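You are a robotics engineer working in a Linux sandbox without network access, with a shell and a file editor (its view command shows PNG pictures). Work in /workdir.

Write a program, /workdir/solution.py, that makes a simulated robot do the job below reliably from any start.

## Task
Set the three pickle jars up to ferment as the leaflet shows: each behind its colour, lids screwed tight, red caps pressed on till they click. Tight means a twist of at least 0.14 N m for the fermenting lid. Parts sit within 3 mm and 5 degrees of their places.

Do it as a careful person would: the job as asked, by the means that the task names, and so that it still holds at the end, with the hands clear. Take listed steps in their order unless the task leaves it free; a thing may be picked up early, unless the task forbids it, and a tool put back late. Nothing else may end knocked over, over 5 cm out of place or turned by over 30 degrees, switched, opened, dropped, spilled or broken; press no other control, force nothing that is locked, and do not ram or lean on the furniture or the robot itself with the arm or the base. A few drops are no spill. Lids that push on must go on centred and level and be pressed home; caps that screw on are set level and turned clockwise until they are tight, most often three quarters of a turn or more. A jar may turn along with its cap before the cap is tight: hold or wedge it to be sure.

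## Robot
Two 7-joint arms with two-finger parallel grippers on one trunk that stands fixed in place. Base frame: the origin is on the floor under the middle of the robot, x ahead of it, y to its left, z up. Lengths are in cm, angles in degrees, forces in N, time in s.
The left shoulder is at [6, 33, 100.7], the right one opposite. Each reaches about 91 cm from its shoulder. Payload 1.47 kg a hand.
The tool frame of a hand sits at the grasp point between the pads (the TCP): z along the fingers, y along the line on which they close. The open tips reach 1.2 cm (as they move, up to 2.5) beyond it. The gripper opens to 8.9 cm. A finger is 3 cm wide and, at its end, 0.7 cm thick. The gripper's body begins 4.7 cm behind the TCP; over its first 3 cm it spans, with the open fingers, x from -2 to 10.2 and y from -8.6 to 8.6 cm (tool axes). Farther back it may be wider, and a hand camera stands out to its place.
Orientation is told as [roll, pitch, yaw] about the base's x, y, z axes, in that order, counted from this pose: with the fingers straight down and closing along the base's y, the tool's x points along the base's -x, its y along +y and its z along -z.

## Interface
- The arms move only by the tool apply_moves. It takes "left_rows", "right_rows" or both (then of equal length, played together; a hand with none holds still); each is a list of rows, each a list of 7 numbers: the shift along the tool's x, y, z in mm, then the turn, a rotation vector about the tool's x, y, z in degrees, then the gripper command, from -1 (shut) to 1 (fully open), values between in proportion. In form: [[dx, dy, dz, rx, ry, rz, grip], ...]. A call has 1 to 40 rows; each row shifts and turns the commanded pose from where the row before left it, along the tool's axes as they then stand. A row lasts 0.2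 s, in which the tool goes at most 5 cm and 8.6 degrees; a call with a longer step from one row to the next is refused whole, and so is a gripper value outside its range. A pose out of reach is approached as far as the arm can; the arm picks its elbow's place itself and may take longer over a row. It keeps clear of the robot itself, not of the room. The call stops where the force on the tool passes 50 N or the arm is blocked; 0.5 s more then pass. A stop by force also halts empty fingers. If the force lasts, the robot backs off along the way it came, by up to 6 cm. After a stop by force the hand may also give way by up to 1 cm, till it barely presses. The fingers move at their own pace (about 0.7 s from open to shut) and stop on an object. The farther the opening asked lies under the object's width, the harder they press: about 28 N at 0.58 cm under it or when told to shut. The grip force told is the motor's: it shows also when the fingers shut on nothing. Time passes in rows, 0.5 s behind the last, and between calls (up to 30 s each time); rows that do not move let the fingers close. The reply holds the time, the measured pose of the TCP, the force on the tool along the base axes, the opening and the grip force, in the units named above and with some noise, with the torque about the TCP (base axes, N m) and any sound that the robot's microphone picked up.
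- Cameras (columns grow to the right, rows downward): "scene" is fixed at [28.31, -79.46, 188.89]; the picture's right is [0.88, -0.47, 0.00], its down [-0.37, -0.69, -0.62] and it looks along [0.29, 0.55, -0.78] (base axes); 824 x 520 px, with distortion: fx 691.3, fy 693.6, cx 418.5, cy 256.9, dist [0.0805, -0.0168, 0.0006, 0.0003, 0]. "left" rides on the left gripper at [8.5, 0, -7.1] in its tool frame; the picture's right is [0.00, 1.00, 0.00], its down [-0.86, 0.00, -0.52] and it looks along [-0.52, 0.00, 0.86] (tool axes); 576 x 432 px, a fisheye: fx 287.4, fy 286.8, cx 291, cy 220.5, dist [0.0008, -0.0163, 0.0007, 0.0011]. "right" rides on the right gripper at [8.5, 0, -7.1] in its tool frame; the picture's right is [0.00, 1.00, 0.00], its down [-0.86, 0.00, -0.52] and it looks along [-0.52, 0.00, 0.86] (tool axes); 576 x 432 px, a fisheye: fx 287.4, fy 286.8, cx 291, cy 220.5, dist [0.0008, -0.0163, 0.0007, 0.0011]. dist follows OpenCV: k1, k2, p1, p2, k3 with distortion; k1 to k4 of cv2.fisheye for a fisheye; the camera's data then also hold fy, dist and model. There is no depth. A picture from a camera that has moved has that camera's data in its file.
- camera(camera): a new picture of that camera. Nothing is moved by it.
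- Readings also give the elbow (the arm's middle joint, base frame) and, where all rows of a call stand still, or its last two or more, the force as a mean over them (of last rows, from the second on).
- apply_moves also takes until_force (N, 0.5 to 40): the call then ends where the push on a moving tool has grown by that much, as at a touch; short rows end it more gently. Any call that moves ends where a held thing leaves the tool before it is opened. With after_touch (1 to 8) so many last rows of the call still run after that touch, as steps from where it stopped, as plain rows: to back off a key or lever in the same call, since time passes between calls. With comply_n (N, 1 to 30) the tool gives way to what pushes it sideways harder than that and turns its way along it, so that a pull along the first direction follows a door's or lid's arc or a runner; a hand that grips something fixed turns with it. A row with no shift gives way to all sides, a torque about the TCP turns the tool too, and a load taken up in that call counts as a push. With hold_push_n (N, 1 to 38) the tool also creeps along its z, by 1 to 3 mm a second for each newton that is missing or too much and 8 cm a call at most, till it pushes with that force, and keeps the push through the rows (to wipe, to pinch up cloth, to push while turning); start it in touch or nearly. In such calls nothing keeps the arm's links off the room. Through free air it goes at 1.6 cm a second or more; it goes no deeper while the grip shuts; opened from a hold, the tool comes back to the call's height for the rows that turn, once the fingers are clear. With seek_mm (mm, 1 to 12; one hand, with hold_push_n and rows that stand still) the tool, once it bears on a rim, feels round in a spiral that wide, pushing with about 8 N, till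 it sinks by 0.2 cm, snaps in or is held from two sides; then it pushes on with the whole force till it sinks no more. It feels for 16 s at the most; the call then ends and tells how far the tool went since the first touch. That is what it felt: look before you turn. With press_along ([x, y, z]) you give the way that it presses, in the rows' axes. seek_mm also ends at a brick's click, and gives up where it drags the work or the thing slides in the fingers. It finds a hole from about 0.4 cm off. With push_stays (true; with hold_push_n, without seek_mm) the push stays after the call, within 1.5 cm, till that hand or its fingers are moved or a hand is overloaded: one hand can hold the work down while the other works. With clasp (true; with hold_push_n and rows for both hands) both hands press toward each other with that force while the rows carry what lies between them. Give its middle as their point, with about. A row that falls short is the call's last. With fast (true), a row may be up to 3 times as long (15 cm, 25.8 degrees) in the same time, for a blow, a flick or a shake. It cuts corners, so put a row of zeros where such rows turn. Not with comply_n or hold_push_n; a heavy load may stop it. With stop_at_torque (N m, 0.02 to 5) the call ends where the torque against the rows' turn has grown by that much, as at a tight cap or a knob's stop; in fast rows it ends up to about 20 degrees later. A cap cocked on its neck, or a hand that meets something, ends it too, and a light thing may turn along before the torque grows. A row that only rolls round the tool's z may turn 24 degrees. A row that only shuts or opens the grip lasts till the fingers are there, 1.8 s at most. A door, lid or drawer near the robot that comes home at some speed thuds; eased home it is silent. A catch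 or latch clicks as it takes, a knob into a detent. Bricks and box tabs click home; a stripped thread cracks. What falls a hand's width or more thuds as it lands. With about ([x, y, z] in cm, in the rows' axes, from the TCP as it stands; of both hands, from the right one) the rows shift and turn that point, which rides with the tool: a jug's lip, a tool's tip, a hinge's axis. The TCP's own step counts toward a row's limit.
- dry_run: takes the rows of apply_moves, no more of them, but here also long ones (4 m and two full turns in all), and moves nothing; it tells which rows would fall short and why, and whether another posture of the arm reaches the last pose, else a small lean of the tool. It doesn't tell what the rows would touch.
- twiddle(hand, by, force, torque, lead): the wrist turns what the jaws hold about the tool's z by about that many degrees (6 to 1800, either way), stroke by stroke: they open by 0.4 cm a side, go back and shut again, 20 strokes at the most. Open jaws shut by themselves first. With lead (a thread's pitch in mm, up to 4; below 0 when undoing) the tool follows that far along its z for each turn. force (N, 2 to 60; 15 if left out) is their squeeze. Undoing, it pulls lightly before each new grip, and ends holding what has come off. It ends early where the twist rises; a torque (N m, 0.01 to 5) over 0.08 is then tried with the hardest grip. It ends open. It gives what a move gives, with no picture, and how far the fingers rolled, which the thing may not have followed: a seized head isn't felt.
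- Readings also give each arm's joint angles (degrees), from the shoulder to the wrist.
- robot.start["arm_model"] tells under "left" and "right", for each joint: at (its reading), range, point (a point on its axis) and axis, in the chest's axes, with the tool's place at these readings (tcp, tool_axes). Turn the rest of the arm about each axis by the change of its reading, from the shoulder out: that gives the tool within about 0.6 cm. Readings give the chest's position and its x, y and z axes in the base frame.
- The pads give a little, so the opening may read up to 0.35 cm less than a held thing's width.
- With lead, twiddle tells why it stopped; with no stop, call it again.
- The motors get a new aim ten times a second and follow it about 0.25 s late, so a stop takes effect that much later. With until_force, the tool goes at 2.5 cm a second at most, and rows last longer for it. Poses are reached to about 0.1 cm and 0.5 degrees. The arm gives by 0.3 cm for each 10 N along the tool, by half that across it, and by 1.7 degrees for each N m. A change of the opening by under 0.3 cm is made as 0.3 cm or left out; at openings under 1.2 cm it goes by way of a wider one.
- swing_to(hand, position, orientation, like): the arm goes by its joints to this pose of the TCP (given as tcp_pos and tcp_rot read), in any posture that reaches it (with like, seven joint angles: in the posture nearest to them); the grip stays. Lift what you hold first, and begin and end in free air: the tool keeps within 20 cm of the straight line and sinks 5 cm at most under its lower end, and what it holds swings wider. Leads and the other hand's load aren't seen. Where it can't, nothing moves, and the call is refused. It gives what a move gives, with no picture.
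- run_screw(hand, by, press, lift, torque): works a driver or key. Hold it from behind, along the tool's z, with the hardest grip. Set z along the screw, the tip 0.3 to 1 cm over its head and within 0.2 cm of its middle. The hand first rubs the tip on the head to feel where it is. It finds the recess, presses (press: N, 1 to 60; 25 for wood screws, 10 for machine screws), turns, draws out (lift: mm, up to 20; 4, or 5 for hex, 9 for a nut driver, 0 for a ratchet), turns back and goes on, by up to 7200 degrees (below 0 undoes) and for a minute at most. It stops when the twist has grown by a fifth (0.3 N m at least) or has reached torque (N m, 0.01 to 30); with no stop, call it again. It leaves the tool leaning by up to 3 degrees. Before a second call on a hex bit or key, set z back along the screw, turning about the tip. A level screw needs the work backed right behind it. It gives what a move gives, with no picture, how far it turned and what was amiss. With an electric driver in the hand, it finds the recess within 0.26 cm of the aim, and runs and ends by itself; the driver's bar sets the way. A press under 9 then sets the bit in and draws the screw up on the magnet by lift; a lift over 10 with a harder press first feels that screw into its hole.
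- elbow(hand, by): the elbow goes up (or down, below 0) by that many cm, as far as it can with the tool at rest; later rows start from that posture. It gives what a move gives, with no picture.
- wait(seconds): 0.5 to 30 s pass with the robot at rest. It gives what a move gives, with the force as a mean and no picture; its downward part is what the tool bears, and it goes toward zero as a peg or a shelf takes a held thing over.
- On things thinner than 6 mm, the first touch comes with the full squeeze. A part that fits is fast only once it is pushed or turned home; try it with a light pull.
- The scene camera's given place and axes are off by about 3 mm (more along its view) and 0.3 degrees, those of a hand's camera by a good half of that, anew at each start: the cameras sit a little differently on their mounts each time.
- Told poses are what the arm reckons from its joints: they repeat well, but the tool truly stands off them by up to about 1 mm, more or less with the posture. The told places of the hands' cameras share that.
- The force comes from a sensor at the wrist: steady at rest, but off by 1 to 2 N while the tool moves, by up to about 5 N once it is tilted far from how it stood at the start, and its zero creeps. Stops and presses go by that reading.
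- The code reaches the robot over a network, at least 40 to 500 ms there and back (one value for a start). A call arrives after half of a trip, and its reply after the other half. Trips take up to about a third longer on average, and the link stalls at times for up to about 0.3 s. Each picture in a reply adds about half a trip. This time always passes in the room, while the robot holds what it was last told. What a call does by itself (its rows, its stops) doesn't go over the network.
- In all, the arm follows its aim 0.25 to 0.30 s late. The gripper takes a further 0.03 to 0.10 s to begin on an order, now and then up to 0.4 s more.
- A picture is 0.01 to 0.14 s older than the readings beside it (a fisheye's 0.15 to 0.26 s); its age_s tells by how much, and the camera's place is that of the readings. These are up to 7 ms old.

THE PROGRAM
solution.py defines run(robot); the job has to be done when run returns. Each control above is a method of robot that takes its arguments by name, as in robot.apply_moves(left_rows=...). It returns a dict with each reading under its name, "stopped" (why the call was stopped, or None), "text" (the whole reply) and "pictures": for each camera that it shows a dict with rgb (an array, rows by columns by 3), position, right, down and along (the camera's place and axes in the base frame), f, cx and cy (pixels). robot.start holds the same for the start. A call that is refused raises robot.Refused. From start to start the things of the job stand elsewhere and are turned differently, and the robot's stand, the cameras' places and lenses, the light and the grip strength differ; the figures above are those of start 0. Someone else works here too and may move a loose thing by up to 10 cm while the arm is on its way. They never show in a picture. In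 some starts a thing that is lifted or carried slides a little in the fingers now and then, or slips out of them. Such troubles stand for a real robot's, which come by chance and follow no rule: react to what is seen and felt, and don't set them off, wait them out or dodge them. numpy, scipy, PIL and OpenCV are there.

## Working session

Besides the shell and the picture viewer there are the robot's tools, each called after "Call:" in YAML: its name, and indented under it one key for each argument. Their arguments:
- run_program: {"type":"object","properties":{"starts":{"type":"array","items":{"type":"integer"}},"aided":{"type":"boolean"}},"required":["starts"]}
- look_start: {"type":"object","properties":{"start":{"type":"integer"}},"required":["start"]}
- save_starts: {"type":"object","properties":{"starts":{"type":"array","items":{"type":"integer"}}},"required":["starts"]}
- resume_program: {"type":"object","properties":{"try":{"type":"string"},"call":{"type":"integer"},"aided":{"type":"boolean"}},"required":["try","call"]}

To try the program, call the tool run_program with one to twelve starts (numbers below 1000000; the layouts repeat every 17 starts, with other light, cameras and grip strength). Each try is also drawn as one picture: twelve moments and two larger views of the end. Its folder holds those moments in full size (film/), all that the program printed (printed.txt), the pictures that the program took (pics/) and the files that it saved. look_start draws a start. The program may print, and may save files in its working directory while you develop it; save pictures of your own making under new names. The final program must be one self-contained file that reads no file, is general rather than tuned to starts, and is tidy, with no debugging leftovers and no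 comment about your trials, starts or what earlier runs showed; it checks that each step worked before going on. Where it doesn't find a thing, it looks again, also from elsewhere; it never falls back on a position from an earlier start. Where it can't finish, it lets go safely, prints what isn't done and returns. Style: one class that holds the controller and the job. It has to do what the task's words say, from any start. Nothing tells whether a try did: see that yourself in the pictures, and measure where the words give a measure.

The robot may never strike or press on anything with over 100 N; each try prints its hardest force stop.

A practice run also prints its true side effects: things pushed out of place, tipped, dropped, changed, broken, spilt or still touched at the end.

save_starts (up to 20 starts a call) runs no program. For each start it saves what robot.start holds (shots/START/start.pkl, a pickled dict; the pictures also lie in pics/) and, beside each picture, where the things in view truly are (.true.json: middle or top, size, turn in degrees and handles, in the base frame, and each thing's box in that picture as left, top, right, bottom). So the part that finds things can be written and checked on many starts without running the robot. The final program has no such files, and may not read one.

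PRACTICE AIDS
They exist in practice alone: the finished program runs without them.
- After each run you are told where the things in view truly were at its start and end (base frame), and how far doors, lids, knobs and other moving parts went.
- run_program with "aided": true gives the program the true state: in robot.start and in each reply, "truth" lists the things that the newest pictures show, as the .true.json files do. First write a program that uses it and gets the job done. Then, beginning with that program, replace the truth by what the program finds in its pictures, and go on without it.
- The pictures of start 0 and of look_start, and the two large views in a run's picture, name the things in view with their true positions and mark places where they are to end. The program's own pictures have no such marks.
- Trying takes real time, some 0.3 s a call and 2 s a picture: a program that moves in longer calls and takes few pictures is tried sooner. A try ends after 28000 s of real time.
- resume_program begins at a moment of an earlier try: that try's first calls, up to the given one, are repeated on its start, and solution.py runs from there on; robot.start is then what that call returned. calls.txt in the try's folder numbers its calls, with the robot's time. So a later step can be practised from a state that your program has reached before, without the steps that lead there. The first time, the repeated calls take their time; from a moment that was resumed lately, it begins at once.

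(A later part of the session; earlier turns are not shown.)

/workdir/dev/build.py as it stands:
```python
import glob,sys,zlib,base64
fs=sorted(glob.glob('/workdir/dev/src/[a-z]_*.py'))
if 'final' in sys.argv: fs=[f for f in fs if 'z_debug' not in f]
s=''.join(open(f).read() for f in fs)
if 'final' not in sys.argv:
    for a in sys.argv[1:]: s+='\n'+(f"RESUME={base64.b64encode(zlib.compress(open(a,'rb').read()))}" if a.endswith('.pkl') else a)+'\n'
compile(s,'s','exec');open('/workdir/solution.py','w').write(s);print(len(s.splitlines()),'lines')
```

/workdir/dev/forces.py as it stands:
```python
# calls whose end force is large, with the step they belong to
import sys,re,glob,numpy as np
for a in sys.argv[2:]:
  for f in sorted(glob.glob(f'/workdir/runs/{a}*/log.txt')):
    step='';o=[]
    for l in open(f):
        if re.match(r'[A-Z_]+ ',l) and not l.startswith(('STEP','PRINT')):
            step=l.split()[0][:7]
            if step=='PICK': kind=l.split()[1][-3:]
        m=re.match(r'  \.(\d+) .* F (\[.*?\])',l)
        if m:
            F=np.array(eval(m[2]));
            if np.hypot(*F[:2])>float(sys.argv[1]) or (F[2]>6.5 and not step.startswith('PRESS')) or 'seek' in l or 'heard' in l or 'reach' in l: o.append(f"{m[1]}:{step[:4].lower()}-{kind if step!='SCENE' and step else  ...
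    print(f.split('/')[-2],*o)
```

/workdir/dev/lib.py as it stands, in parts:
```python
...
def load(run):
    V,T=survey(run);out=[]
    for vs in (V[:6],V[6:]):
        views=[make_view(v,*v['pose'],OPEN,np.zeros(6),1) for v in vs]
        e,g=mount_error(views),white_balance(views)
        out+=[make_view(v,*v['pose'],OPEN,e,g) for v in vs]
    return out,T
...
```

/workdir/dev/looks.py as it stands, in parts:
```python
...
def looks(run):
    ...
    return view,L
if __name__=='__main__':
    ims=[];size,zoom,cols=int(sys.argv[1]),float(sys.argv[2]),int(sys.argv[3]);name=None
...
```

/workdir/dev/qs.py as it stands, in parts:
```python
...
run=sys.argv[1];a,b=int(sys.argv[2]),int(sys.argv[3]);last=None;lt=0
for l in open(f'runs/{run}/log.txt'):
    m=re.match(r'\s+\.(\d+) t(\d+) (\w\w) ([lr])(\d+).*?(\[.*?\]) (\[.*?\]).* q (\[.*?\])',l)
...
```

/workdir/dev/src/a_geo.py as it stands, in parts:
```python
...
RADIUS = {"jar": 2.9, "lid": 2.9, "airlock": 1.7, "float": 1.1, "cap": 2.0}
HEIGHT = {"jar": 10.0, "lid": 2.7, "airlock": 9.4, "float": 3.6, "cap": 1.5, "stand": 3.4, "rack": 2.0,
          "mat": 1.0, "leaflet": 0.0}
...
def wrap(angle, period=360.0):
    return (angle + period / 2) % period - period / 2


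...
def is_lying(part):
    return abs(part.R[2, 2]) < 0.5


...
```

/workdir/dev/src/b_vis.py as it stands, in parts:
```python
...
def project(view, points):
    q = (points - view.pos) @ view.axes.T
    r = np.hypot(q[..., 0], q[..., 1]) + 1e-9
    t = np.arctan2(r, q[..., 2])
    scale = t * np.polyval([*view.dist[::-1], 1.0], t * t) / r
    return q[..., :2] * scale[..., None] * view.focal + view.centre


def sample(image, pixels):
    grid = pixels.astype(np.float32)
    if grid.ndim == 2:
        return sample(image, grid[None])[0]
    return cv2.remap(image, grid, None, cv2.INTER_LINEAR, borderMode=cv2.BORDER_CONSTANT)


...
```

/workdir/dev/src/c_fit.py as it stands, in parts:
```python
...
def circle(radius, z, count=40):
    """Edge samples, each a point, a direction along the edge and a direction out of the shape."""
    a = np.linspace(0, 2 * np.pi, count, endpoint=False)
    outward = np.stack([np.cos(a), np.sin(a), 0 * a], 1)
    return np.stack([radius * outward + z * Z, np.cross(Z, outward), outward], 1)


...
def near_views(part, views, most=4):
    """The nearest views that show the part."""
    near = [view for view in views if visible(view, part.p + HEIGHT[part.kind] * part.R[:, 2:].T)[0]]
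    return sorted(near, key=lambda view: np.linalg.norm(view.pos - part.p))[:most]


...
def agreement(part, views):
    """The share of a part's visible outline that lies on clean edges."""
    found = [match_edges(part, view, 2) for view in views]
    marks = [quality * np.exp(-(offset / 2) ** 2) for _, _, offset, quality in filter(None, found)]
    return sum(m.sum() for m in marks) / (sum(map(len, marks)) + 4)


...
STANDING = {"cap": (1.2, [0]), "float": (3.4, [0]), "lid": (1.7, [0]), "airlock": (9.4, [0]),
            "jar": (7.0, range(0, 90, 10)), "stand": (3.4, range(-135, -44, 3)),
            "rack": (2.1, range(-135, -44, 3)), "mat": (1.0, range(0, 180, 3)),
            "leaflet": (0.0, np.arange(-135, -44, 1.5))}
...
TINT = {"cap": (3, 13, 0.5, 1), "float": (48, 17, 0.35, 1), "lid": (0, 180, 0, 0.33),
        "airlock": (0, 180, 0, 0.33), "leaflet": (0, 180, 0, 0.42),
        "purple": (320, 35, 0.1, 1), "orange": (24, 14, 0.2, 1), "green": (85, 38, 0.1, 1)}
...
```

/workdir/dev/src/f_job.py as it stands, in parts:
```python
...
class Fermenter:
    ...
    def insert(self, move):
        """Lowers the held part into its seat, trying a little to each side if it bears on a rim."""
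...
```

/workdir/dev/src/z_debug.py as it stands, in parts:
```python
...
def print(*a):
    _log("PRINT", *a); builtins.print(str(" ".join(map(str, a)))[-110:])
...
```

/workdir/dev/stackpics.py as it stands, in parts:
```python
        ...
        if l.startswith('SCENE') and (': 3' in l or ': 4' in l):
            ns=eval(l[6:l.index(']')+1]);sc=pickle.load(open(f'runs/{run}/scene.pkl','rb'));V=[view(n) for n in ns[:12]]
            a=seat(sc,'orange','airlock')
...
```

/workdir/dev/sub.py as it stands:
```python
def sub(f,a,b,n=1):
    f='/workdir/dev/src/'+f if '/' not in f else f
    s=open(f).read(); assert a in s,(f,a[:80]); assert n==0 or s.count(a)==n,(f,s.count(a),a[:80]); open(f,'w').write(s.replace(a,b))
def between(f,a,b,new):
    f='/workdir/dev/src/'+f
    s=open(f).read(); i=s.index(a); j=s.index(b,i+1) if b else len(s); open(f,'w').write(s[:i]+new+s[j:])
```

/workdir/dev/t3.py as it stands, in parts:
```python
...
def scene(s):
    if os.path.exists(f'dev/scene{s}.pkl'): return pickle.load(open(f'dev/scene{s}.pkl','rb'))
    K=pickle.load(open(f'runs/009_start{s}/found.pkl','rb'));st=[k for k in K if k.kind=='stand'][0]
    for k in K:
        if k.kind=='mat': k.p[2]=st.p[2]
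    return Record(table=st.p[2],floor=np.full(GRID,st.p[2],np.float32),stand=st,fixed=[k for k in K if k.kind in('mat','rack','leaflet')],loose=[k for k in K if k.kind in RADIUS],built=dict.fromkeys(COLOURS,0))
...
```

View /workdir/dev/a.png

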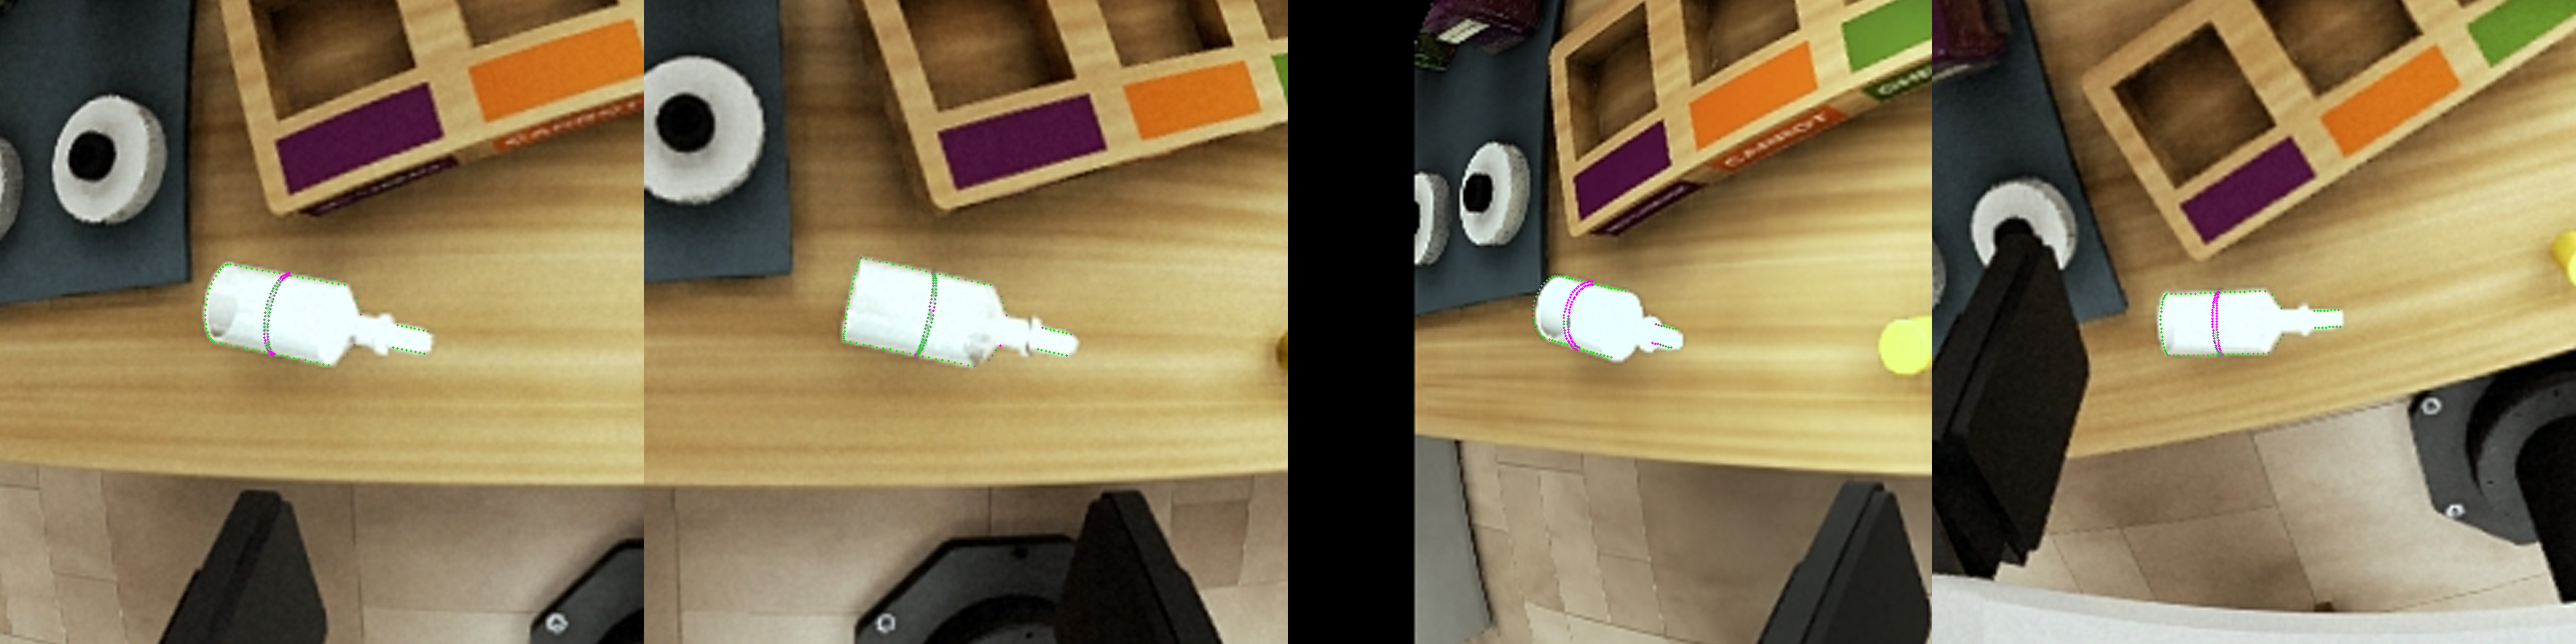

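```bash
cd /workdir && export OMP_NUM_THREADS=1 && cat > dev/t9.py <<'E'
# hue/saturation of confirmed parts
import sys; sys.path.insert(0,'dev')
from looks import *
from multiprocessing import Pool
def hs(part,views):
    spots = circle(0.5 * RADIUS[part.kind], 0.53 * HEIGHT[part.kind], 12)[:, 0] if part.kind == "airlock" or is_lying(part) else circle(0.7 * RADIUS[part.kind], STANDING[part.kind][0], 12)[:, 0]
    points = part.p + spots @ part.R.T
    rgb = np.median(np.vstack([sample(view.rgb, project(view, points)) for view in views[:3]]), 0)
    return cv2.cvtColor(rgb[None, None], cv2.COLOR_RGB2HSV)[0, 0]
def one(run):
    view,L=looks(run);out=[]
    for tag,part,ns,start,truth in L:
        if tag=='rest' and part.kind in RADIUS and not hasattr(part,'stacked') and part.score>0.35:
            out.append((part.colour or part.kind,'near',*hs(part,[view(n) for n in ns]),agreement(part,[view(ns[-1])]),len(ns)))
    line=[l for l in open(f'runs/{run}/log.txt') if l.startswith('SCENE')][0]
    V=[view(n) for n in eval(line[6:line.index(']')+1])]
    for part in pickle.load(open(f'runs/{run}/scene.pkl','rb')).loose: out.append((part.colour or part.kind,'far',*hs(part,near_views(part,V)),part.score,1))
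    return out
if __name__=='__main__':
    runs=[os.path.basename(r) for a in sys.argv[1:] for r in sorted(glob.glob('runs/'+a+'*'))]
    O=sum(Pool(2).map(one,runs),[])
    for key in sorted({o[:2] for o in O}):
        A=np.array([o[2:] for o in O if o[:2]==key]);A[:,0]=wrap(A[:,0]-TINT[key[0]][0])
        print(key,TINT[key[0]],'dh',np.percentile(A[:,0],[0,3,97,100]).round(),'s',np.percentile(A[:,1],[0,3,97,100]).round(2),'score',*[np.sort(A[A[:,4]==k,3])[:3].round(2) for k in (1,2)])
E
python3 dev/t9.py 015 016
```

```text
('airlock', 'far') (0, 180, 0, 0.33) dh [-175.  -48.  164.  172.] s [0.06 0.06 0.21 0.3 ] score [0.32 0.39 0.4 ] []
('airlock', 'near') (0, 180, 0, 0.33) dh [-159.   35.  163.  169.] s [0.05 0.05 0.23 0.28] score [0.43 0.44 0.45] [0.47 0.48 0.48]
('cap', 'far') (3, 13, 0.5, 1) dh [-1. -0.  3.  4.] s [0.72 0.75 0.87 0.89] score [0.57 0.68 0.71] []
('cap', 'near') (3, 13, 0.5, 1) dh [-0. -0.  1.  2.] s [0.74 0.78 0.91 0.92] score [0.7  0.76 0.77] [0.61 0.66 0.69]
('float', 'far') (48, 17, 0.35, 1) dh [-0.  0.  8. 18.] s [0.43 0.49 0.75 0.78] score [0.49 0.49 0.52] []
('float', 'near') (48, 17, 0.35, 1) dh [-4. -3.  5.  9.] s [0.66 0.68 0.81 0.82] score [0.55 0.63 0.63] [0.4  0.46 0.51]
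('green', 'far') (85, 38, 0.1, 1) dh [-9. -9.  8.  9.] s [0.31 0.32 0.66 0.67] score [0.48 0.5  0.5 ] []
('green', 'near') (85, 38, 0.1, 1) dh [-10.  -9.   7.   7.] s [0.48 0.48 0.74 0.74] score [0.64 0.65 0.65] [0.43 0.46 0.5 ]
('lid', 'far') (0, 180, 0, 0.33) dh [ 28.  33. 107. 132.] s [0.03 0.04 0.24 0.24] score [0.84 0.84 0.85] []
('lid', 'near') (0, 180, 0, 0.33) dh [ 36.  36. 100. 134.] s [0.03 0.03 0.24 0.25] score [0.81 0.81 0.82] [0.73 0.73 0.74]
('orange', 'far') (24, 14, 0.2, 1) dh [-6. -5.  1.  2.] s [0.76 0.77 0.88 0.89] score [0.48 0.48 0.48] []
('orange', 'near') (24, 14, 0.2, 1) dh [-7. -5. -2.  1.] s [0.73 0.75 0.92 0.93] score [0.69 0.69 0.7 ] [0.43 0.52 0.58]
('purple', 'far') (320, 35, 0.1, 1) dh [-5. -5. 16. 18.] s [0.38 0.39 0.64 0.65] score [0.59 0.6  0.61] []
('purple', 'near') (320, 35, 0.1, 1) dh [-6. -5. 19. 23.] s [0.3  0.32 0.74 0.74] score [0.65 0.67 0.67] [0.53 0.53 0.55]
```

```bash
cd /workdir && python3 - <<'E'
import sys; sys.path.insert(0,'dev')
from sub import *
between('c_fit.py','TINT = {','LEAST_SCORE =','''TINT = {"cap": (3, 13, 0.5, 1), "float": (53, 22, 0.25, 1), "lid": (0, 180, 0, 0.36),
        "airlock": (0, 180, 0, 0.38), "leaflet": (0, 180, 0, 0.42),
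        "purple": (324, 38, 0.1, 1), "orange": (23, 14, 0.2, 1), "green": (85, 38, 0.1, 1)}
''')
E
python3 dev/build.py WATCH=1 runs/016_start118/state395.pkl '_p=Fermenter.press; Fermenter.press=lambda s,h,m,click=False:_p(s,h,8 if m==26 else m,click)'
```

```text
1673 lines
```

Call:
resume_program:
  try: "016_start118"
  call: 395
  aided: true

```text
start 118: the program ran to its end; ended at 1023 s after 205 calls; force stops 0; side effects: none; picture: runs/019_start118/film.png
truly, at the start (base frame, cm): jar stand middle [67.7, 2.9, 75.7], turned -86.0 degrees; red cabbage jar middle [76.3, 23.0, 80.0], turned -86.0 degrees; airlock middle [75.6, -43.1, 75.6], turned -102.0 degrees; airlock float middle [83.3, -33.0, 75.8], turned -23.0 degrees; carrot jar middle [74.8, 41.3, 80.0], turned -86.0 degrees; airlock middle [68.8, -14.8, 76.7], turned -44.0 degrees; airlock float middle [68.5, -27.0, 76.8], turned -90.0 degrees; gherkin jar middle [75.2, 33.1, 80.0], turned -80.0 degrees; airlock middle [51.8, -13.3, 78.7], turned -95.0 degrees; airlock float middle [78.1, -10.0, 75.8], turned 153.0 degrees; fermenting lid middle [62.9, 40.4, 76.3], turned -86.0 degrees; dust cap middle [61.7, -16.9, 75.7], turned 103.0 degrees; fermenting lid middle [64.4, 30.7, 76.3], turned -37.0 degrees; dust cap middle [62.9, -23.3, 75.7], turned -114.0 degrees; fermenting lid middle [64.3, 22.1, 76.3], turned -86.0 degrees; dust cap middle [61.5, -39.0, 75.7], turned 36.0 degrees
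truly, at the end (base frame, cm): jar stand middle [67.7, 2.9, 75.7], turned -86.0 degrees; red cabbage jar middle [68.4, 11.2, 80.0], turned -89.0 degrees; airlock middle [69.0, 3.0, 89.2], turned -164.0 degrees; airlock float middle [69.0, 2.9, 90.8], turned 11.0 degrees; carrot jar middle [69.0, 3.0, 80.0], turned -88.0 degrees; airlock middle [68.4, 11.2, 89.2], turned 120.0 degrees; airlock float middle [69.4, -5.2, 90.8], turned -60.0 degrees; gherkin jar middle [69.4, -5.2, 80.0], turned -89.0 degrees; airlock middle [69.4, -5.2, 89.2], turned -80.0 degrees; airlock float middle [68.5, 11.1, 90.8], turned 102.0 degrees; fermenting lid middle [68.4, 11.2, 85.0], turned -133.0 degrees; dust cap middle [68.4, 11.2, 93.5], turned 148.0 degrees; fermenting lid middle [69.0, 3.0, 85.0], turned -99.0 degrees; dust cap middle [69.0, 3.0, 93.5], turned -99.0 degrees; fermenting lid middle [69.4, -5.2, 85.0], turned -89.0 degrees; dust cap middle [69.4, -5.2, 93.5], turned 66.0 degrees
```

```bash
cd /workdir && grep -A34 -m1 PRESS_CAP runs/019_start118/log.txt | sed -E 's/ q \[.*\] / /; s/ +/ /g; s/,//g; s/\b0\./\./g' | awk '/WATCH/{if($0==last)next; last=$0} {print}' | cut -c1-180; python3 dev/forces.py 5 019 | cut -c1-600
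```

```text
PRESS_CAP green
 .38 t838 ap r6 [69.93 -5.06 99.87] [.1 16.0 -156.5] F [-.3 -1.0 -.3] T [.15 -.07 .04] w 4.87 
 WATCH float [69.4 -5.2 90.8] t0 y-60 n jar [69.4 -5.2 80.0] t0 y-89 rlock [69.4 -5.2 89.2] t0 y-80 g lid [69.4 -5.2 85.0] t0 y-89 t cap [69.4 -5.2 93.6] t0 y65
 .40 t840 ap r1 [69.93 -5.07 99.87] [.1 16.0 -156.5] F [-.5 -.8 -.3] T [.12 -.1 .03] w 8.88 
 fw #42 cap [69.35 -5.23 93.51] sc .84 tilt .0 ERR [-.05 -.03 -.09] ttilt 0 tyaw 65.0 moved [-.08 .01 -. ]
 .43 t841 ap r1 [69.93 -5.07 99.87] [.1 16.0 -156.5] F [-.5 -.9 .1] T [.13 -.09 .04] w .0 
 .45 t844 ap r13 until=3 [69.88 -5.02 97.11] [.1 15.9 -156.5] F [-.6 -.7 .7] T [.09 -.1 .03] w .0 in row 12 (right hand): the force on the tool changed by as much as was asked; the
PRESS ('right' 40 True)
 .47 t846 ap r2 [69.88 -5.02 97.12] [.1 16.0 -156.5] F [-.4 -.6 .4] T [.09 -.06 .03] w .0 
 .49 t847 ap r5 [69.91 -5.04 97.1 ] [.0 16.2 -156.5] F [-.8 -.6 4.3] T [.11 -.03 .04] w .0 
 WATCH float [69.4 -5.2 90.8] t0 y-60 n jar [69.4 -5.2 80.0] t0 y-89 rlock [69.4 -5.2 89.2] t0 y-80 g lid [69.4 -5.2 85.0] t0 y-89 t cap [69.4 -5.2 93.6] t0 y66
 .51 t849 ap r5 [69.9 -5.03 97.08] [.1 16.4 -156.5] F [-.4 -.4 8.5] T [.02 .01 .01] w .0 
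 WATCH float [69.4 -5.2 90.8] t0 y-60 n jar [69.4 -5.2 80.0] t0 y-89 rlock [69.4 -5.2 89.2] t0 y-80 g lid [69.4 -5.2 85.0] t0 y-89 t cap [69.4 -5.2 93.6] t0 y65
 .53 t851 ap r5 [69.96 -5.01 97.07] [.1 16.6 -156.5] F [-1.6 -1.1 12.9] T [.06 .07 .03] w .0 
 WATCH float [69.4 -5.2 90.8] t0 y-60 n jar [69.4 -5.2 80.0] t0 y-89 rlock [69.4 -5.2 89.2] t0 y-80 g lid [69.4 -5.2 85.0] t0 y-89 t cap [69.5 -5.2 93.6] t0 y66
 .55 t852 ap r5 [69.91 -5.02 97.06] [.1 17.0 -156.5] F [-.6 -.7 16.5] T [.08 .05 .03] w .0 
 WATCH float [69.4 -5.2 90.8] t0 y-60 n jar [69.4 -5.2 80.0] t0 y-89 rlock [69.4 -5.2 89.2] t0 y-80 g lid [69.4 -5.2 85.0] t0 y-89 t cap [69.4 -5.2 93.6] t0 y66
 .57 t854 ap r5 [69.94 -5. 97.05] [.1 17.1 -156.5] F [-1.9 -1.4 20.9] T [.04 .13 .03] w .0 
 WATCH float [69.5 -5.2 90.8] t0 y-60 n jar [69.4 -5.2 80.0] t0 y-89 rlock [69.4 -5.2 89.2] t0 y-80 g lid [69.4 -5.2 85.0] t0 y-89 t cap [69.5 -5.2 93.6] t0 y66
 .59 t856 ap r5 [69.86 -5.01 96.94] [.0 17.3 -156.5] F [-2.5 -1.0 23.9] T [.02 .12 .03] w .0 {'heard': 'snap'}
 WATCH float [69.5 -5.2 90.8] t0 y-60 n jar [69.4 -5.2 80.0] t0 y-89 rlock [69.4 -5.2 89.2] t0 y-80 g lid [69.4 -5.2 84.9] t0 y-89 t cap [69.4 -5.2 93.5] t0 y66
 .61 t858 ap r9 [69.85 -5.01 96.99] [.1 16.0 -156.5] F [-.1 -.6 2.3] T [.1 -.06 .03] w .0 
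 WATCH float [69.4 -5.2 90.8] t0 y-60 n jar [69.4 -5.2 80.0] t0 y-89 rlock [69.4 -5.2 89.2] t0 y-80 g lid [69.4 -5.2 85.0] t0 y-89 t cap [69.4 -5.2 93.5] t0 y66
 .63 t860 ap r2 [69.91 -5.11 99.89] [.1 15.9 -156.5] F [-.2 -.8 -.1] T [.12 -.06 .04] w .0 
 WATCH float [69.5 -5.2 90.8] t0 y-60 n jar [69.4 -5.2 80.0] t0 y-89 rlock [69.4 -5.2 89.2] t0 y-80 g lid [69.4 -5.2 85.0] t0 y-89 t cap [69.4 -5.2 93.5] t0 y66
STEP after call 64
PICK cap [ 61.78 -16.82 75.9 ] left lean 16 cost 1.2
 .65 t866 ap r27 [ 61.14 -56.09 104.05] [.0 10.0 158.2] F [-.5 -.9 .1] T [.15 -.09 .03] w .0 
 WATCH
 .67 t868 sw r0 [ 60.96 -55.97 104.06] [.0 10.1 158.1] F [-.6 -.5 -.1] T [.1 -.12 .03] w .0 
019_start118 59:pres-cap[-2,-1,24]snap 126:pres-cap[-2,1,20]snap 200:pres-cap[-3,1,23]snap
```

```bash
cd /workdir && python3 dev/build.py TRIES=5 STATES=1; cat > dev/joints.py <<'E'
import glob,re,sys,numpy as np
for f in sorted(glob.glob(f'runs/{sys.argv[1]}*/log.txt')):
    Q=[];t=open(f).read()
    for l in t.splitlines():
        m=re.match(r'\s+\.\d+ t\d+ \w\w ([lr]).* q (\[.*?\])',l)
        if m: Q.append(eval(m[2]))
    print(f[5:-8],np.abs(Q).max(0)[::2],'q2min',np.min(Q,0)[1],'reach',t.count('out of reach'),'refused',t.count('REFUSED'))
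E
```

```text
1671 lines
```

Call:
run_program:
  starts: [115,120,126,128,133,129,119,121,122,123]
  aided: true

```text
start 115: the program ran to its end; ended at 1220 s after 600 calls; force stops 0; side effects: none; picture: runs/020_start115/film.png
truly, at the start (base frame, cm): jar stand middle [71.9, 7.7, 75.7], turned -103.0 degrees; red cabbage jar middle [74.8, 27.0, 80.0], turned -90.0 degrees; airlock middle [54.5, -5.3, 78.7], turned 11.0 degrees; airlock float middle [66.1, -11.5, 76.8], turned 86.0 degrees; carrot jar middle [74.8, 45.4, 80.0], turned -90.0 degrees; airlock middle [55.4, -28.3, 78.7], turned 4.0 degrees; airlock float middle [69.3, -24.5, 76.8], turned -93.0 degrees; gherkin jar middle [74.8, 36.2, 80.0], turned -90.0 degrees; airlock middle [51.6, -18.5, 78.7], turned 15.0 degrees; airlock float middle [73.8, -14.1, 76.8], turned -174.0 degrees; fermenting lid middle [62.8, 45.4, 76.3], turned -90.0 degrees; dust cap middle [62.1, -16.7, 75.7], turned -93.0 degrees; fermenting lid middle [62.8, 36.2, 76.3], turned -90.0 degrees; dust cap middle [61.8, -24.2, 75.7], turned -93.0 degrees; fermenting lid middle [62.8, 27.0, 76.3], turned -90.0 degrees; dust cap middle [60.0, -36.2, 75.7], turned 73.0 degrees
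truly, at the end (base frame, cm): jar stand middle [71.9, 7.7, 75.7], turned -103.0 degrees; red cabbage jar middle [74.9, 15.4, 80.0], turned -106.0 degrees; airlock middle [71.2, -0.6, 89.2], turned 27.0 degrees; airlock float middle [74.9, 15.3, 90.8], turned 98.0 degrees; carrot jar middle [73.1, 7.4, 80.0], turned -106.0 degrees; airlock middle [74.9, 15.4, 89.2], turned 33.0 degrees; airlock float middle [71.2, -0.3, 90.8], turned -75.0 degrees; gherkin jar middle [71.2, -0.6, 80.0], turned -105.0 degrees; airlock middle [73.1, 7.4, 89.2], turned 45.0 degrees; airlock float middle [73.1, 7.5, 90.8], turned -164.0 degrees; fermenting lid middle [73.1, 7.4, 85.0], turned -86.0 degrees; dust cap middle [74.9, 15.4, 93.5], turned -48.0 degrees; fermenting lid middle [71.2, -0.6, 85.0], turned -167.0 degrees; dust cap middle [73.1, 7.4, 93.5], turned -51.0 degrees; fermenting lid middle [74.9, 15.4, 85.0], turned -70.0 degrees; dust cap middle [71.2, -0.6, 93.5], turned 103.0 degrees
ts way: stopped in row 9 (left hand): the held thing left the tool; the commanded pose is now the measured one
ts way: stopped in row 6 (left hand): the held thing left the tool; the commanded pose is now the measured one
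All three jars are set up.

start 120: the program ran to its end; ended at 1397 s after 628 calls; force stops 0; side effects: none; picture: runs/020_start120/film.png
truly, at the start (base frame, cm): jar stand middle [69.3, 17.7, 75.7], turned -89.0 degrees; red cabbage jar middle [72.5, 36.3, 80.0], turned -91.0 degrees; airlock middle [70.6, -13.9, 76.7], turned 95.0 degrees; airlock float middle [72.8, -27.2, 75.1], turned 170.0 degrees; carrot jar middle [72.7, 54.7, 80.0], turned -91.0 degrees; airlock middle [57.2, -8.8, 78.7], turned 79.0 degrees; airlock float middle [68.0, -10.2, 76.8], turned -100.0 degrees; gherkin jar middle [72.6, 45.5, 80.0], turned -91.0 degrees; airlock middle [86.5, -21.2, 75.7], turned 55.0 degrees; airlock float middle [53.1, -17.3, 75.8], turned -91.0 degrees; fermenting lid middle [60.7, 54.8, 76.3], turned -91.0 degrees; dust cap middle [64.3, -1.5, 75.7], turned -96.0 degrees; fermenting lid middle [60.6, 45.6, 76.3], turned -91.0 degrees; dust cap middle [64.3, -9.1, 75.7], turned -40.0 degrees; fermenting lid middle [60.5, 36.4, 76.3], turned -91.0 degrees; dust cap middle [63.9, -23.7, 75.7], turned 106.0 degrees
truly, at the end (base frame, cm): jar stand middle [69.3, 17.7, 75.7], turned -89.0 degrees; red cabbage jar middle [70.4, 25.9, 80.0], turned -92.0 degrees; airlock middle [70.6, 9.5, 89.2], turned -141.0 degrees; airlock float middle [70.7, 9.5, 90.8], turned 13.0 degrees; carrot jar middle [70.5, 17.7, 80.0], turned -92.0 degrees; airlock middle [70.3, 25.9, 89.2], turned 124.0 degrees; airlock float middle [70.5, 17.7, 90.8], turned -89.0 degrees; gherkin jar middle [70.6, 9.5, 80.0], turned -91.0 degrees; airlock middle [70.5, 17.7, 89.2], turned 90.0 degrees; airlock float middle [70.3, 26.0, 90.8], turned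 -46.0 degrees; fermenting lid middle [70.4, 25.9, 85.0], turned -168.0 degrees; dust cap middle [70.3, 25.9, 93.5], turned -36.0 degrees; fermenting lid middle [70.6, 9.5, 85.0], turned -167.0 degrees; dust cap middle [70.5, 17.7, 93.5], turned -25.0 degrees; fermenting lid middle [70.5, 17.7, 85.0], turned -138.0 degrees; dust cap middle [70.6, 9.5, 93.5], turned 121.0 degrees
Trouble: the lid is not where it was
Trouble: the airlock is not where it was
All three jars are set up.

start 126: the program ran to its end; ended at 1213 s after 526 calls; force stops 0; side effects: none; picture: runs/020_start126/film.png
truly, at the start (base frame, cm): jar stand middle [66.9, 12.7, 75.7], turned -92.0 degrees; red cabbage jar middle [71.9, 33.8, 80.0], turned 176.0 degrees; airlock middle [55.1, 6.9, 78.7], turned -65.0 degrees; airlock float middle [67.6, -32.2, 75.8], turned 83.0 degrees; carrot jar middle [73.8, 50.8, 80.0], turned -90.0 degrees; airlock middle [69.6, -4.8, 76.7], turned 79.0 degrees; airlock float middle [68.5, -17.0, 76.8], turned -90.0 degrees; gherkin jar middle [73.8, 41.6, 80.0], turned -90.0 degrees; airlock middle [71.3, -11.4, 76.7], turned -39.0 degrees; airlock float middle [54.6, -21.7, 75.8], turned -79.0 degrees; fermenting lid middle [60.8, 52.6, 76.3], turned -65.0 degrees; dust cap middle [61.0, -9.5, 75.7], turned -90.0 degrees; fermenting lid middle [63.7, 43.3, 76.3], turned -116.0 degrees; dust cap middle [61.0, -17.0, 75.7], turned -90.0 degrees; fermenting lid middle [61.7, 32.4, 76.3], turned -90.0 degrees; dust cap middle [62.7, -23.9, 75.7], turned -90.0 degrees
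truly, at the end (base frame, cm): jar stand middle [66.9, 12.7, 75.7], turned -92.0 degrees; red cabbage jar middle [68.4, 20.9, 80.0], turned -94.0 degrees; airlock middle [68.4, 20.9, 89.2], turned -48.0 degrees; airlock float middle [67.8, 4.5, 90.8], turned 110.0 degrees; carrot jar middle [68.1, 12.7, 80.0], turned -94.0 degrees; airlock middle [68.1, 12.7, 89.2], turned 120.0 degrees; airlock float middle [68.0, 12.8, 90.8], turned -81.0 degrees; gherkin jar middle [67.8, 4.5, 80.0], turned -94.0 degrees; airlock middle [67.9, 4.5, 89.2], turned 122.0 degrees; airlock float middle [68.5, 20.9, 90.8], turned -48.0 degrees; fermenting lid middle [68.1, 12.7, 85.0], turned -141.0 degrees; dust cap middle [68.4, 20.9, 93.5], turned -58.0 degrees; fermenting lid middle [68.4, 20.9, 85.0], turned 167.0 degrees; dust cap middle [68.1, 12.7, 93.5], turned -59.0 degrees; fermenting lid middle [67.8, 4.5, 85.0], turned -152.0 degrees; dust cap middle [67.9, 4.5, 93.5], turned -75.0 degrees
All three jars are set up.

start 128: the program ran to its end; ended at 1488 s after 676 calls; force stops 0; side effects: none; picture: runs/020_start128/film.png
truly, at the start (base frame, cm): jar stand middle [66.8, 7.6, 75.7], turned -90.0 degrees; red cabbage jar middle [76.2, 26.5, 80.0], turned 42.0 degrees; airlock middle [66.5, -37.5, 78.7], turned 30.0 degrees; airlock float middle [52.4, 5.4, 75.8], turned -147.0 degrees; carrot jar middle [73.7, 45.8, 80.0], turned -85.0 degrees; airlock middle [83.4, -34.2, 78.7], turned 16.0 degrees; airlock float middle [68.0, -23.3, 76.8], turned -92.0 degrees; gherkin jar middle [74.5, 36.6, 80.0], turned -85.0 degrees; airlock middle [81.3, -10.2, 78.7], turned 76.0 degrees; airlock float middle [81.9, -27.9, 75.0], turned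 -90.0 degrees; fermenting lid middle [61.7, 44.8, 76.3], turned -85.0 degrees; dust cap middle [60.7, -15.6, 75.7], turned -92.0 degrees; fermenting lid middle [62.5, 35.6, 76.3], turned -85.0 degrees; dust cap middle [61.6, -21.8, 75.7], turned 85.0 degrees; fermenting lid middle [63.3, 26.5, 76.3], turned -85.0 degrees; dust cap middle [59.2, -35.7, 75.7], turned 112.0 degrees
truly, at the end (base frame, cm): jar stand middle [66.8, 7.5, 75.7], turned -90.0 degrees; red cabbage jar middle [68.0, 15.7, 80.0], turned -93.0 degrees; airlock middle [68.0, 15.8, 89.2], turned 30.0 degrees; airlock float middle [67.9, 15.8, 90.8], turned -131.0 degrees; carrot jar middle [68.0, 7.5, 80.0], turned -93.0 degrees; airlock middle [68.0, -0.7, 89.2], turned 46.0 degrees; airlock float middle [68.0, -0.5, 90.8], turned -78.0 degrees; gherkin jar middle [68.0, -0.7, 80.0], turned -93.0 degrees; airlock middle [68.0, 7.5, 89.2], turned 91.0 degrees; airlock float middle [81.8, -28.0, 75.0], turned -91.0 degrees; fermenting lid middle [68.0, 7.5, 85.0], turned -164.0 degrees; dust cap middle [60.7, -15.6, 75.7], turned -92.0 degrees; fermenting lid middle [68.0, 15.7, 85.0], turned -118.0 degrees; dust cap middle [61.6, -21.8, 75.7], turned 85.0 degrees; fermenting lid middle [68.0, -0.7, 85.0], turned -103.0 degrees; dust cap middle [59.2, -35.7, 75.7], turned 112.0 degrees
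Trouble: the fingers did not close on the float
Trouble: the fingers did not close on the float
Trouble: there is no way to bring the next float to its seat
Trouble: there is no way to bring the next float to its seat
Trouble: the fingers did not close on the float
loat at orange not in place, cap at purple not in place, cap at orange not in place, cap at green not in place

start 133: the program ran to its end; ended at 989 s after 481 calls; force stops 0; side effects: none; picture: runs/020_start133/film.png
truly, at the start (base frame, cm): jar stand middle [69.0, 1.2, 75.7], turned -99.0 degrees; red cabbage jar middle [71.6, 22.2, 80.0], turned 103.0 degrees; airlock middle [64.5, -18.3, 76.7], turned -2.0 degrees; airlock float middle [52.5, -7.1, 75.8], turned 70.0 degrees; carrot jar middle [74.7, 39.1, 80.0], turned -95.0 degrees; airlock middle [84.2, -35.5, 78.7], turned -61.0 degrees; airlock float middle [68.5, -27.0, 76.8], turned -90.0 degrees; gherkin jar middle [73.9, 29.9, 80.0], turned -95.0 degrees; airlock middle [82.9, -19.0, 78.7], turned 71.0 degrees; airlock float middle [70.1, -44.1, 75.8], turned 11.0 degrees; fermenting lid middle [62.7, 40.1, 76.3], turned -95.0 degrees; dust cap middle [61.6, -20.6, 75.7], turned 29.0 degrees; fermenting lid middle [63.1, 30.9, 76.3], turned -168.0 degrees; dust cap middle [61.0, -27.0, 75.7], turned -90.0 degrees; fermenting lid middle [60.0, 20.8, 76.3], turned 103.0 degrees; dust cap middle [61.6, -33.4, 75.7], turned -142.0 degrees
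truly, at the end (base frame, cm): jar stand middle [69.0, 1.3, 75.7], turned -99.0 degrees; red cabbage jar middle [71.6, 9.2, 80.0], turned -102.0 degrees; airlock middle [68.9, -7.0, 89.2], turned -5.0 degrees; airlock float middle [71.6, 9.1, 90.8], turned 97.0 degrees; carrot jar middle [70.2, 1.1, 80.0], turned -102.0 degrees; airlock middle [71.5, 9.1, 89.2], turned -31.0 degrees; airlock float middle [69.0, -7.0, 90.8], turned -75.0 degrees; gherkin jar middle [68.9, -7.0, 80.0], turned -102.0 degrees; airlock middle [70.2, 1.0, 89.2], turned 71.0 degrees; airlock float middle [70.2, 0.9, 90.8], turned 54.0 degrees; fermenting lid middle [68.9, -7.0, 85.0], turned -157.0 degrees; dust cap middle [68.9, -7.0, 93.5], turned -17.0 degrees; fermenting lid middle [70.2, 1.1, 85.0], turned 160.0 degrees; dust cap middle [70.2, 1.0, 93.5], turned -119.0 degrees; fermenting lid middle [71.6, 9.2, 85.0], turned 101.0 degrees; dust cap middle [71.5, 9.1, 93.5], turned -112.0 degrees
All three jars are set up.

start 129: the program ran to its end; ended at 978 s after 455 calls; force stops 0; side effects: none; picture: runs/020_start129/film.png
truly, at the start (base frame, cm): jar stand middle [68.5, 2.0, 75.7], turned -90.0 degrees; red cabbage jar middle [75.0, 22.0, 80.0], turned 130.0 degrees; airlock middle [82.5, -2.6, 78.7], turned 92.0 degrees; airlock float middle [51.1, 4.7, 75.8], turned 39.0 degrees; carrot jar middle [75.2, 40.5, 80.0], turned -87.0 degrees; airlock middle [80.4, -8.7, 78.7], turned 54.0 degrees; airlock float middle [67.1, -26.5, 76.8], turned -93.0 degrees; gherkin jar middle [75.7, 31.3, 80.0], turned -87.0 degrees; airlock middle [81.3, -25.8, 78.7], turned 75.0 degrees; airlock float middle [59.0, -13.3, 76.8], turned 20.0 degrees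; fermenting lid middle [61.1, 41.0, 76.3], turned 34.0 degrees; dust cap middle [59.9, -18.6, 75.7], turned -93.0 degrees; fermenting lid middle [63.7, 30.7, 76.3], turned -87.0 degrees; dust cap middle [59.6, -26.1, 75.7], turned -93.0 degrees; fermenting lid middle [62.4, 21.2, 76.3], turned 46.0 degrees; dust cap middle [60.4, -44.0, 74.7], turned 33.0 degrees
truly, at the end (base frame, cm): jar stand middle [68.5, 2.0, 75.7], turned -90.0 degrees; red cabbage jar middle [69.7, 10.2, 80.0], turned -93.0 degrees; airlock middle [69.7, 10.2, 89.2], turned 33.0 degrees; airlock float middle [69.7, 10.3, 90.8], turned 60.0 degrees; carrot jar middle [69.7, 2.0, 80.0], turned -93.0 degrees; airlock middle [69.7, -6.2, 89.2], turned 9.0 degrees; airlock float middle [69.7, -6.2, 90.8], turned -63.0 degrees; gherkin jar middle [69.7, -6.2, 80.0], turned -93.0 degrees; airlock middle [69.7, 2.0, 89.2], turned 105.0 degrees; airlock float middle [69.4, 2.0, 90.8], turned 37.0 degrees; fermenting lid middle [69.7, 2.0, 85.0], turned -43.0 degrees; dust cap middle [69.7, 10.2, 93.5], turned -62.0 degrees; fermenting lid middle [69.7, -6.2, 85.0], turned -135.0 degrees; dust cap middle [69.7, -6.2, 93.5], turned -108.0 degrees; fermenting lid middle [69.7, 10.2, 85.0], turned 14.0 degrees; dust cap middle [69.7, 2.0, 93.5], turned 123.0 degrees
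All three jars are set up.

start 119: the program ran to its end; ended at 1206 s after 502 calls; force stops 0; side effects: none; picture: runs/020_start119/film.png
truly, at the start (base frame, cm): jar stand middle [70.0, 0.9, 75.7], turned -93.0 degrees; red cabbage jar middle [75.6, 21.5, 80.0], turned -89.0 degrees; airlock middle [56.6, -18.3, 78.7], turned -41.0 degrees; airlock float middle [79.6, 4.5, 75.8], turned -83.0 degrees; carrot jar middle [75.4, 39.9, 80.0], turned -89.0 degrees; airlock middle [84.2, -26.4, 78.7], turned 172.0 degrees; airlock float middle [70.1, -27.6, 76.8], turned -94.0 degrees; gherkin jar middle [75.5, 30.7, 80.0], turned -89.0 degrees; airlock middle [83.0, -36.7, 78.7], turned -30.0 degrees; airlock float middle [68.2, -42.4, 75.0], turned -178.0 degrees; fermenting lid middle [63.4, 39.8, 76.3], turned -89.0 degrees; dust cap middle [63.1, -19.6, 75.7], turned -94.0 degrees; fermenting lid middle [63.5, 30.6, 76.3], turned -89.0 degrees; dust cap middle [62.6, -27.1, 75.7], turned -94.0 degrees; fermenting lid middle [62.3, 19.7, 76.3], turned -163.0 degrees; dust cap middle [61.8, -39.4, 75.7], turned -78.0 degrees
truly, at the end (base frame, cm): jar stand middle [70.1, 0.8, 75.7], turned -94.0 degrees; red cabbage jar middle [71.8, 9.0, 80.0], turned -96.0 degrees; airlock middle [70.7, -7.4, 89.2], turned -27.0 degrees; airlock float middle [71.8, 9.0, 90.8], turned -71.0 degrees; carrot jar middle [71.3, 0.8, 80.0], turned -96.0 degrees; airlock middle [71.8, 9.0, 89.2], turned 174.0 degrees; airlock float middle [71.1, 0.8, 90.8], turned -67.0 degrees; gherkin jar middle [70.7, -7.4, 80.0], turned -96.0 degrees; airlock middle [71.2, 0.8, 89.2], turned -46.0 degrees; airlock float middle [70.5, -7.5, 90.8], turned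 -147.0 degrees; fermenting lid middle [71.8, 9.0, 85.0], turned -137.0 degrees; dust cap middle [71.8, 9.0, 93.5], turned -63.0 degrees; fermenting lid middle [71.3, 0.8, 85.0], turned -148.0 degrees; dust cap middle [71.2, 0.8, 93.5], turned -35.0 degrees; fermenting lid middle [70.7, -7.4, 85.0], turned 165.0 degrees; dust cap middle [70.7, -7.4, 93.5], turned -63.0 degrees
All three jars are set up.

start 121: the program ran to its end; ended at 1097 s after 519 calls; force stops 0; side effects: none; picture: runs/020_start121/film.png
truly, at the start (base frame, cm): jar stand middle [69.9, 16.1, 75.7], turned -72.0 degrees; red cabbage jar middle [76.4, 36.4, 80.0], turned -87.0 degrees; airlock middle [85.8, 4.5, 78.7], turned 34.0 degrees; airlock float middle [62.6, -27.2, 76.8], turned -167.0 degrees; carrot jar middle [75.5, 54.8, 80.0], turned -87.0 degrees; airlock middle [54.4, -27.4, 78.7], turned -132.0 degrees; airlock float middle [66.6, -15.5, 76.8], turned -84.0 degrees; gherkin jar middle [77.1, 46.4, 80.0], turned -20.0 degrees; airlock middle [71.8, -26.7, 76.7], turned 63.0 degrees; airlock float middle [55.6, 7.4, 75.8], turned -15.0 degrees; fermenting lid middle [63.6, 54.2, 76.3], turned -87.0 degrees; dust cap middle [58.2, -5.3, 75.7], turned 13.0 degrees; fermenting lid middle [64.0, 45.0, 76.3], turned -87.0 degrees; dust cap middle [58.7, -11.9, 75.7], turned -71.0 degrees; fermenting lid middle [64.4, 35.9, 76.3], turned -87.0 degrees; dust cap middle [60.1, -19.2, 75.7], turned 112.0 degrees
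truly, at the end (base frame, cm): jar stand middle [70.0, 16.2, 75.7], turned -73.0 degrees; red cabbage jar middle [68.7, 24.4, 80.0], turned -75.0 degrees; airlock middle [68.6, 24.4, 89.2], turned 34.0 degrees; carrot jar middle [71.1, 16.6, 80.0], turned -74.0 degrees; airlock middle [73.6, 8.8, 89.2], turned -103.0 degrees; gherkin jar middle [73.6, 8.7, 80.0], turned -75.0 degrees; fermenting lid middle [71.1, 16.6, 85.0], turned -149.0 degrees; dust cap middle [68.6, 24.4, 93.5], turned 27.0 degrees; fermenting lid middle [68.7, 24.4, 85.0], turned -166.0 degrees; dust cap middle [71.1, 16.6, 93.5], turned -24.0 degrees; fermenting lid middle [73.6, 8.7, 85.0], turned -112.0 degrees; dust cap middle [73.6, 8.8, 93.5], turned 139.0 degrees; pickle jar board middle [70.0, 45.3, 74.5], turned -87.0 degrees
All three jars are set up.

start 122: the program ran to its end; ended at 1085 s after 528 calls; force stops 0; side effects: none; picture: runs/020_start122/film.png
truly, at the start (base frame, cm): jar stand middle [68.3, 5.8, 75.7], turned -93.0 degrees; red cabbage jar middle [75.1, 26.1, 80.0], turned 164.0 degrees; airlock middle [58.0, -5.9, 78.7], turned -123.0 degrees; airlock float middle [51.1, -2.2, 75.8], turned 172.0 degrees; carrot jar middle [72.0, 45.1, 80.0], turned -84.0 degrees; airlock middle [69.1, -27.5, 76.7], turned 73.0 degrees; airlock float middle [68.5, -22.0, 76.8], turned -90.0 degrees; gherkin jar middle [73.0, 36.0, 80.0], turned -84.0 degrees; airlock middle [81.7, -5.0, 78.7], turned 117.0 degrees; airlock float middle [76.0, -34.5, 76.8], turned 81.0 degrees; fermenting lid middle [60.1, 43.9, 76.3], turned -84.0 degrees; dust cap middle [61.0, -14.5, 75.7], turned -90.0 degrees; fermenting lid middle [61.0, 34.8, 76.3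], turned -84.0 degrees; dust cap middle [61.3, -23.3, 75.7], turned -104.0 degrees; fermenting lid middle [62.0, 25.6, 76.3], turned -84.0 degrees; dust cap middle [62.3, -38.7, 74.7], turned -29.0 degrees
truly, at the end (base frame, cm): jar stand middle [68.3, 5.8, 75.7], turned -93.0 degrees; red cabbage jar middle [70.0, 13.9, 80.0], turned -95.0 degrees; airlock middle [70.0, 13.9, 89.2], turned -107.0 degrees; carrot jar middle [69.6, 5.7, 80.0], turned -94.0 degrees; airlock middle [69.6, 5.7, 89.2], turned 89.0 degrees; airlock float middle [69.4, 5.8, 90.8], turned -80.0 degrees; gherkin jar middle [69.1, -2.5, 80.0], turned -96.0 degrees; airlock middle [69.1, -2.5, 89.2], turned 88.0 degrees; airlock float middle [69.1, -2.5, 90.8], turned 108.0 degrees; fermenting lid middle [69.1, -2.5, 85.0], turned -162.0 degrees; dust cap middle [70.0, 13.9, 93.5], turned -61.0 degrees; fermenting lid middle [69.6, 5.7, 85.0], turned -116.0 degrees; dust cap middle [69.1, -2.5, 93.5], turned -88.0 degrees; fermenting lid middle [70.0, 13.9, 85.0], turned -132.0 degrees; dust cap middle [69.6, 5.7, 93.5], turned 75.0 degrees; pickle jar board middle [67.0, 35.4, 74.5], turned -84.0 degrees
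Trouble: the cap is not where it was
All three jars are set up.

start 123: the program ran to its end; ended at 768 s after 324 calls; force stops 0; side effects: none; picture: runs/020_start123/film.png
truly, at the start (base frame, cm): jar stand middle [68.5, -3.0, 75.7], turned -90.0 degrees; red cabbage jar middle [76.9, 18.2, 80.0], turned -81.0 degrees; airlock middle [79.5, -1.5, 78.7], turned 12.0 degrees; airlock float middle [62.4, -36.7, 76.8], turned -95.0 degrees; carrot jar middle [73.4, 34.7, 80.0], turned 99.0 degrees; airlock middle [55.1, -33.1, 78.7], turned 60.0 degrees; airlock float middle [68.7, -30.8, 76.8], turned -88.0 degrees; gherkin jar middle [75.4, 27.3, 80.0], turned -81.0 degrees; airlock middle [85.9, -29.6, 78.7], turned -164.0 degrees; airlock float middle [52.8, -39.6, 75.8], turned 137.0 degrees; fermenting lid middle [62.1, 34.5, 76.3], turned -81.0 degrees; dust cap middle [60.9, -23.6, 75.7], turned -88.0 degrees; fermenting lid middle [61.6, 27.1, 76.3], turned 101.0 degrees; dust cap middle [62.3, -30.7, 75.7], turned -13.0 degrees; fermenting lid middle [65.0, 16.3, 76.3], turned -81.0 degrees; dust cap middle [60.3, -42.5, 75.7], turned -118.0 degrees
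truly, at the end (base frame, cm): jar stand middle [68.5, -3.0, 75.7], turned -90.0 degrees; red cabbage jar middle [69.7, 5.2, 80.0], turned -93.0 degrees; airlock middle [67.9, -22.0, 79.7], turned -4.0 degrees; airlock float middle [62.4, -36.7, 76.8], turned -95.0 degrees; carrot jar middle [69.7, -3.0, 80.0], turned -93.0 degrees; airlock middle [69.6, -3.0, 89.2], turned 90.0 degrees; airlock float middle [68.7, -30.8, 76.8], turned -88.0 degrees; gherkin jar middle [69.7, -11.1, 80.0], turned -93.0 degrees; airlock middle [69.6, 5.3, 89.2], turned 165.0 degrees; airlock float middle [52.8, -39.6, 75.8], turned 137.0 degrees; fermenting lid middle [69.7, 5.2, 85.0], turned 172.0 degrees; dust cap middle [60.9, -23.6, 75.7], turned -88.0 degrees; fermenting lid middle [69.7, -3.0, 85.0], turned 43.0 degrees; dust cap middle [62.3, -30.7, 75.7], turned -13.0 degrees; fermenting lid middle [69.6, -11.1, 85.0], turned -98.0 degrees; dust cap middle [60.3, -42.5, 75.7], turned -118.0 degrees
Trouble: the right hand fell short of its goal
Trouble: the right hand fell short of its goal
Trouble: the right hand fell short of its goal
Trouble: the right hand fell short of its goal
Trouble: the right hand fell short of its goal
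float at green not in place, cap at purple not in place, cap at orange not in place, cap at green not in place
```

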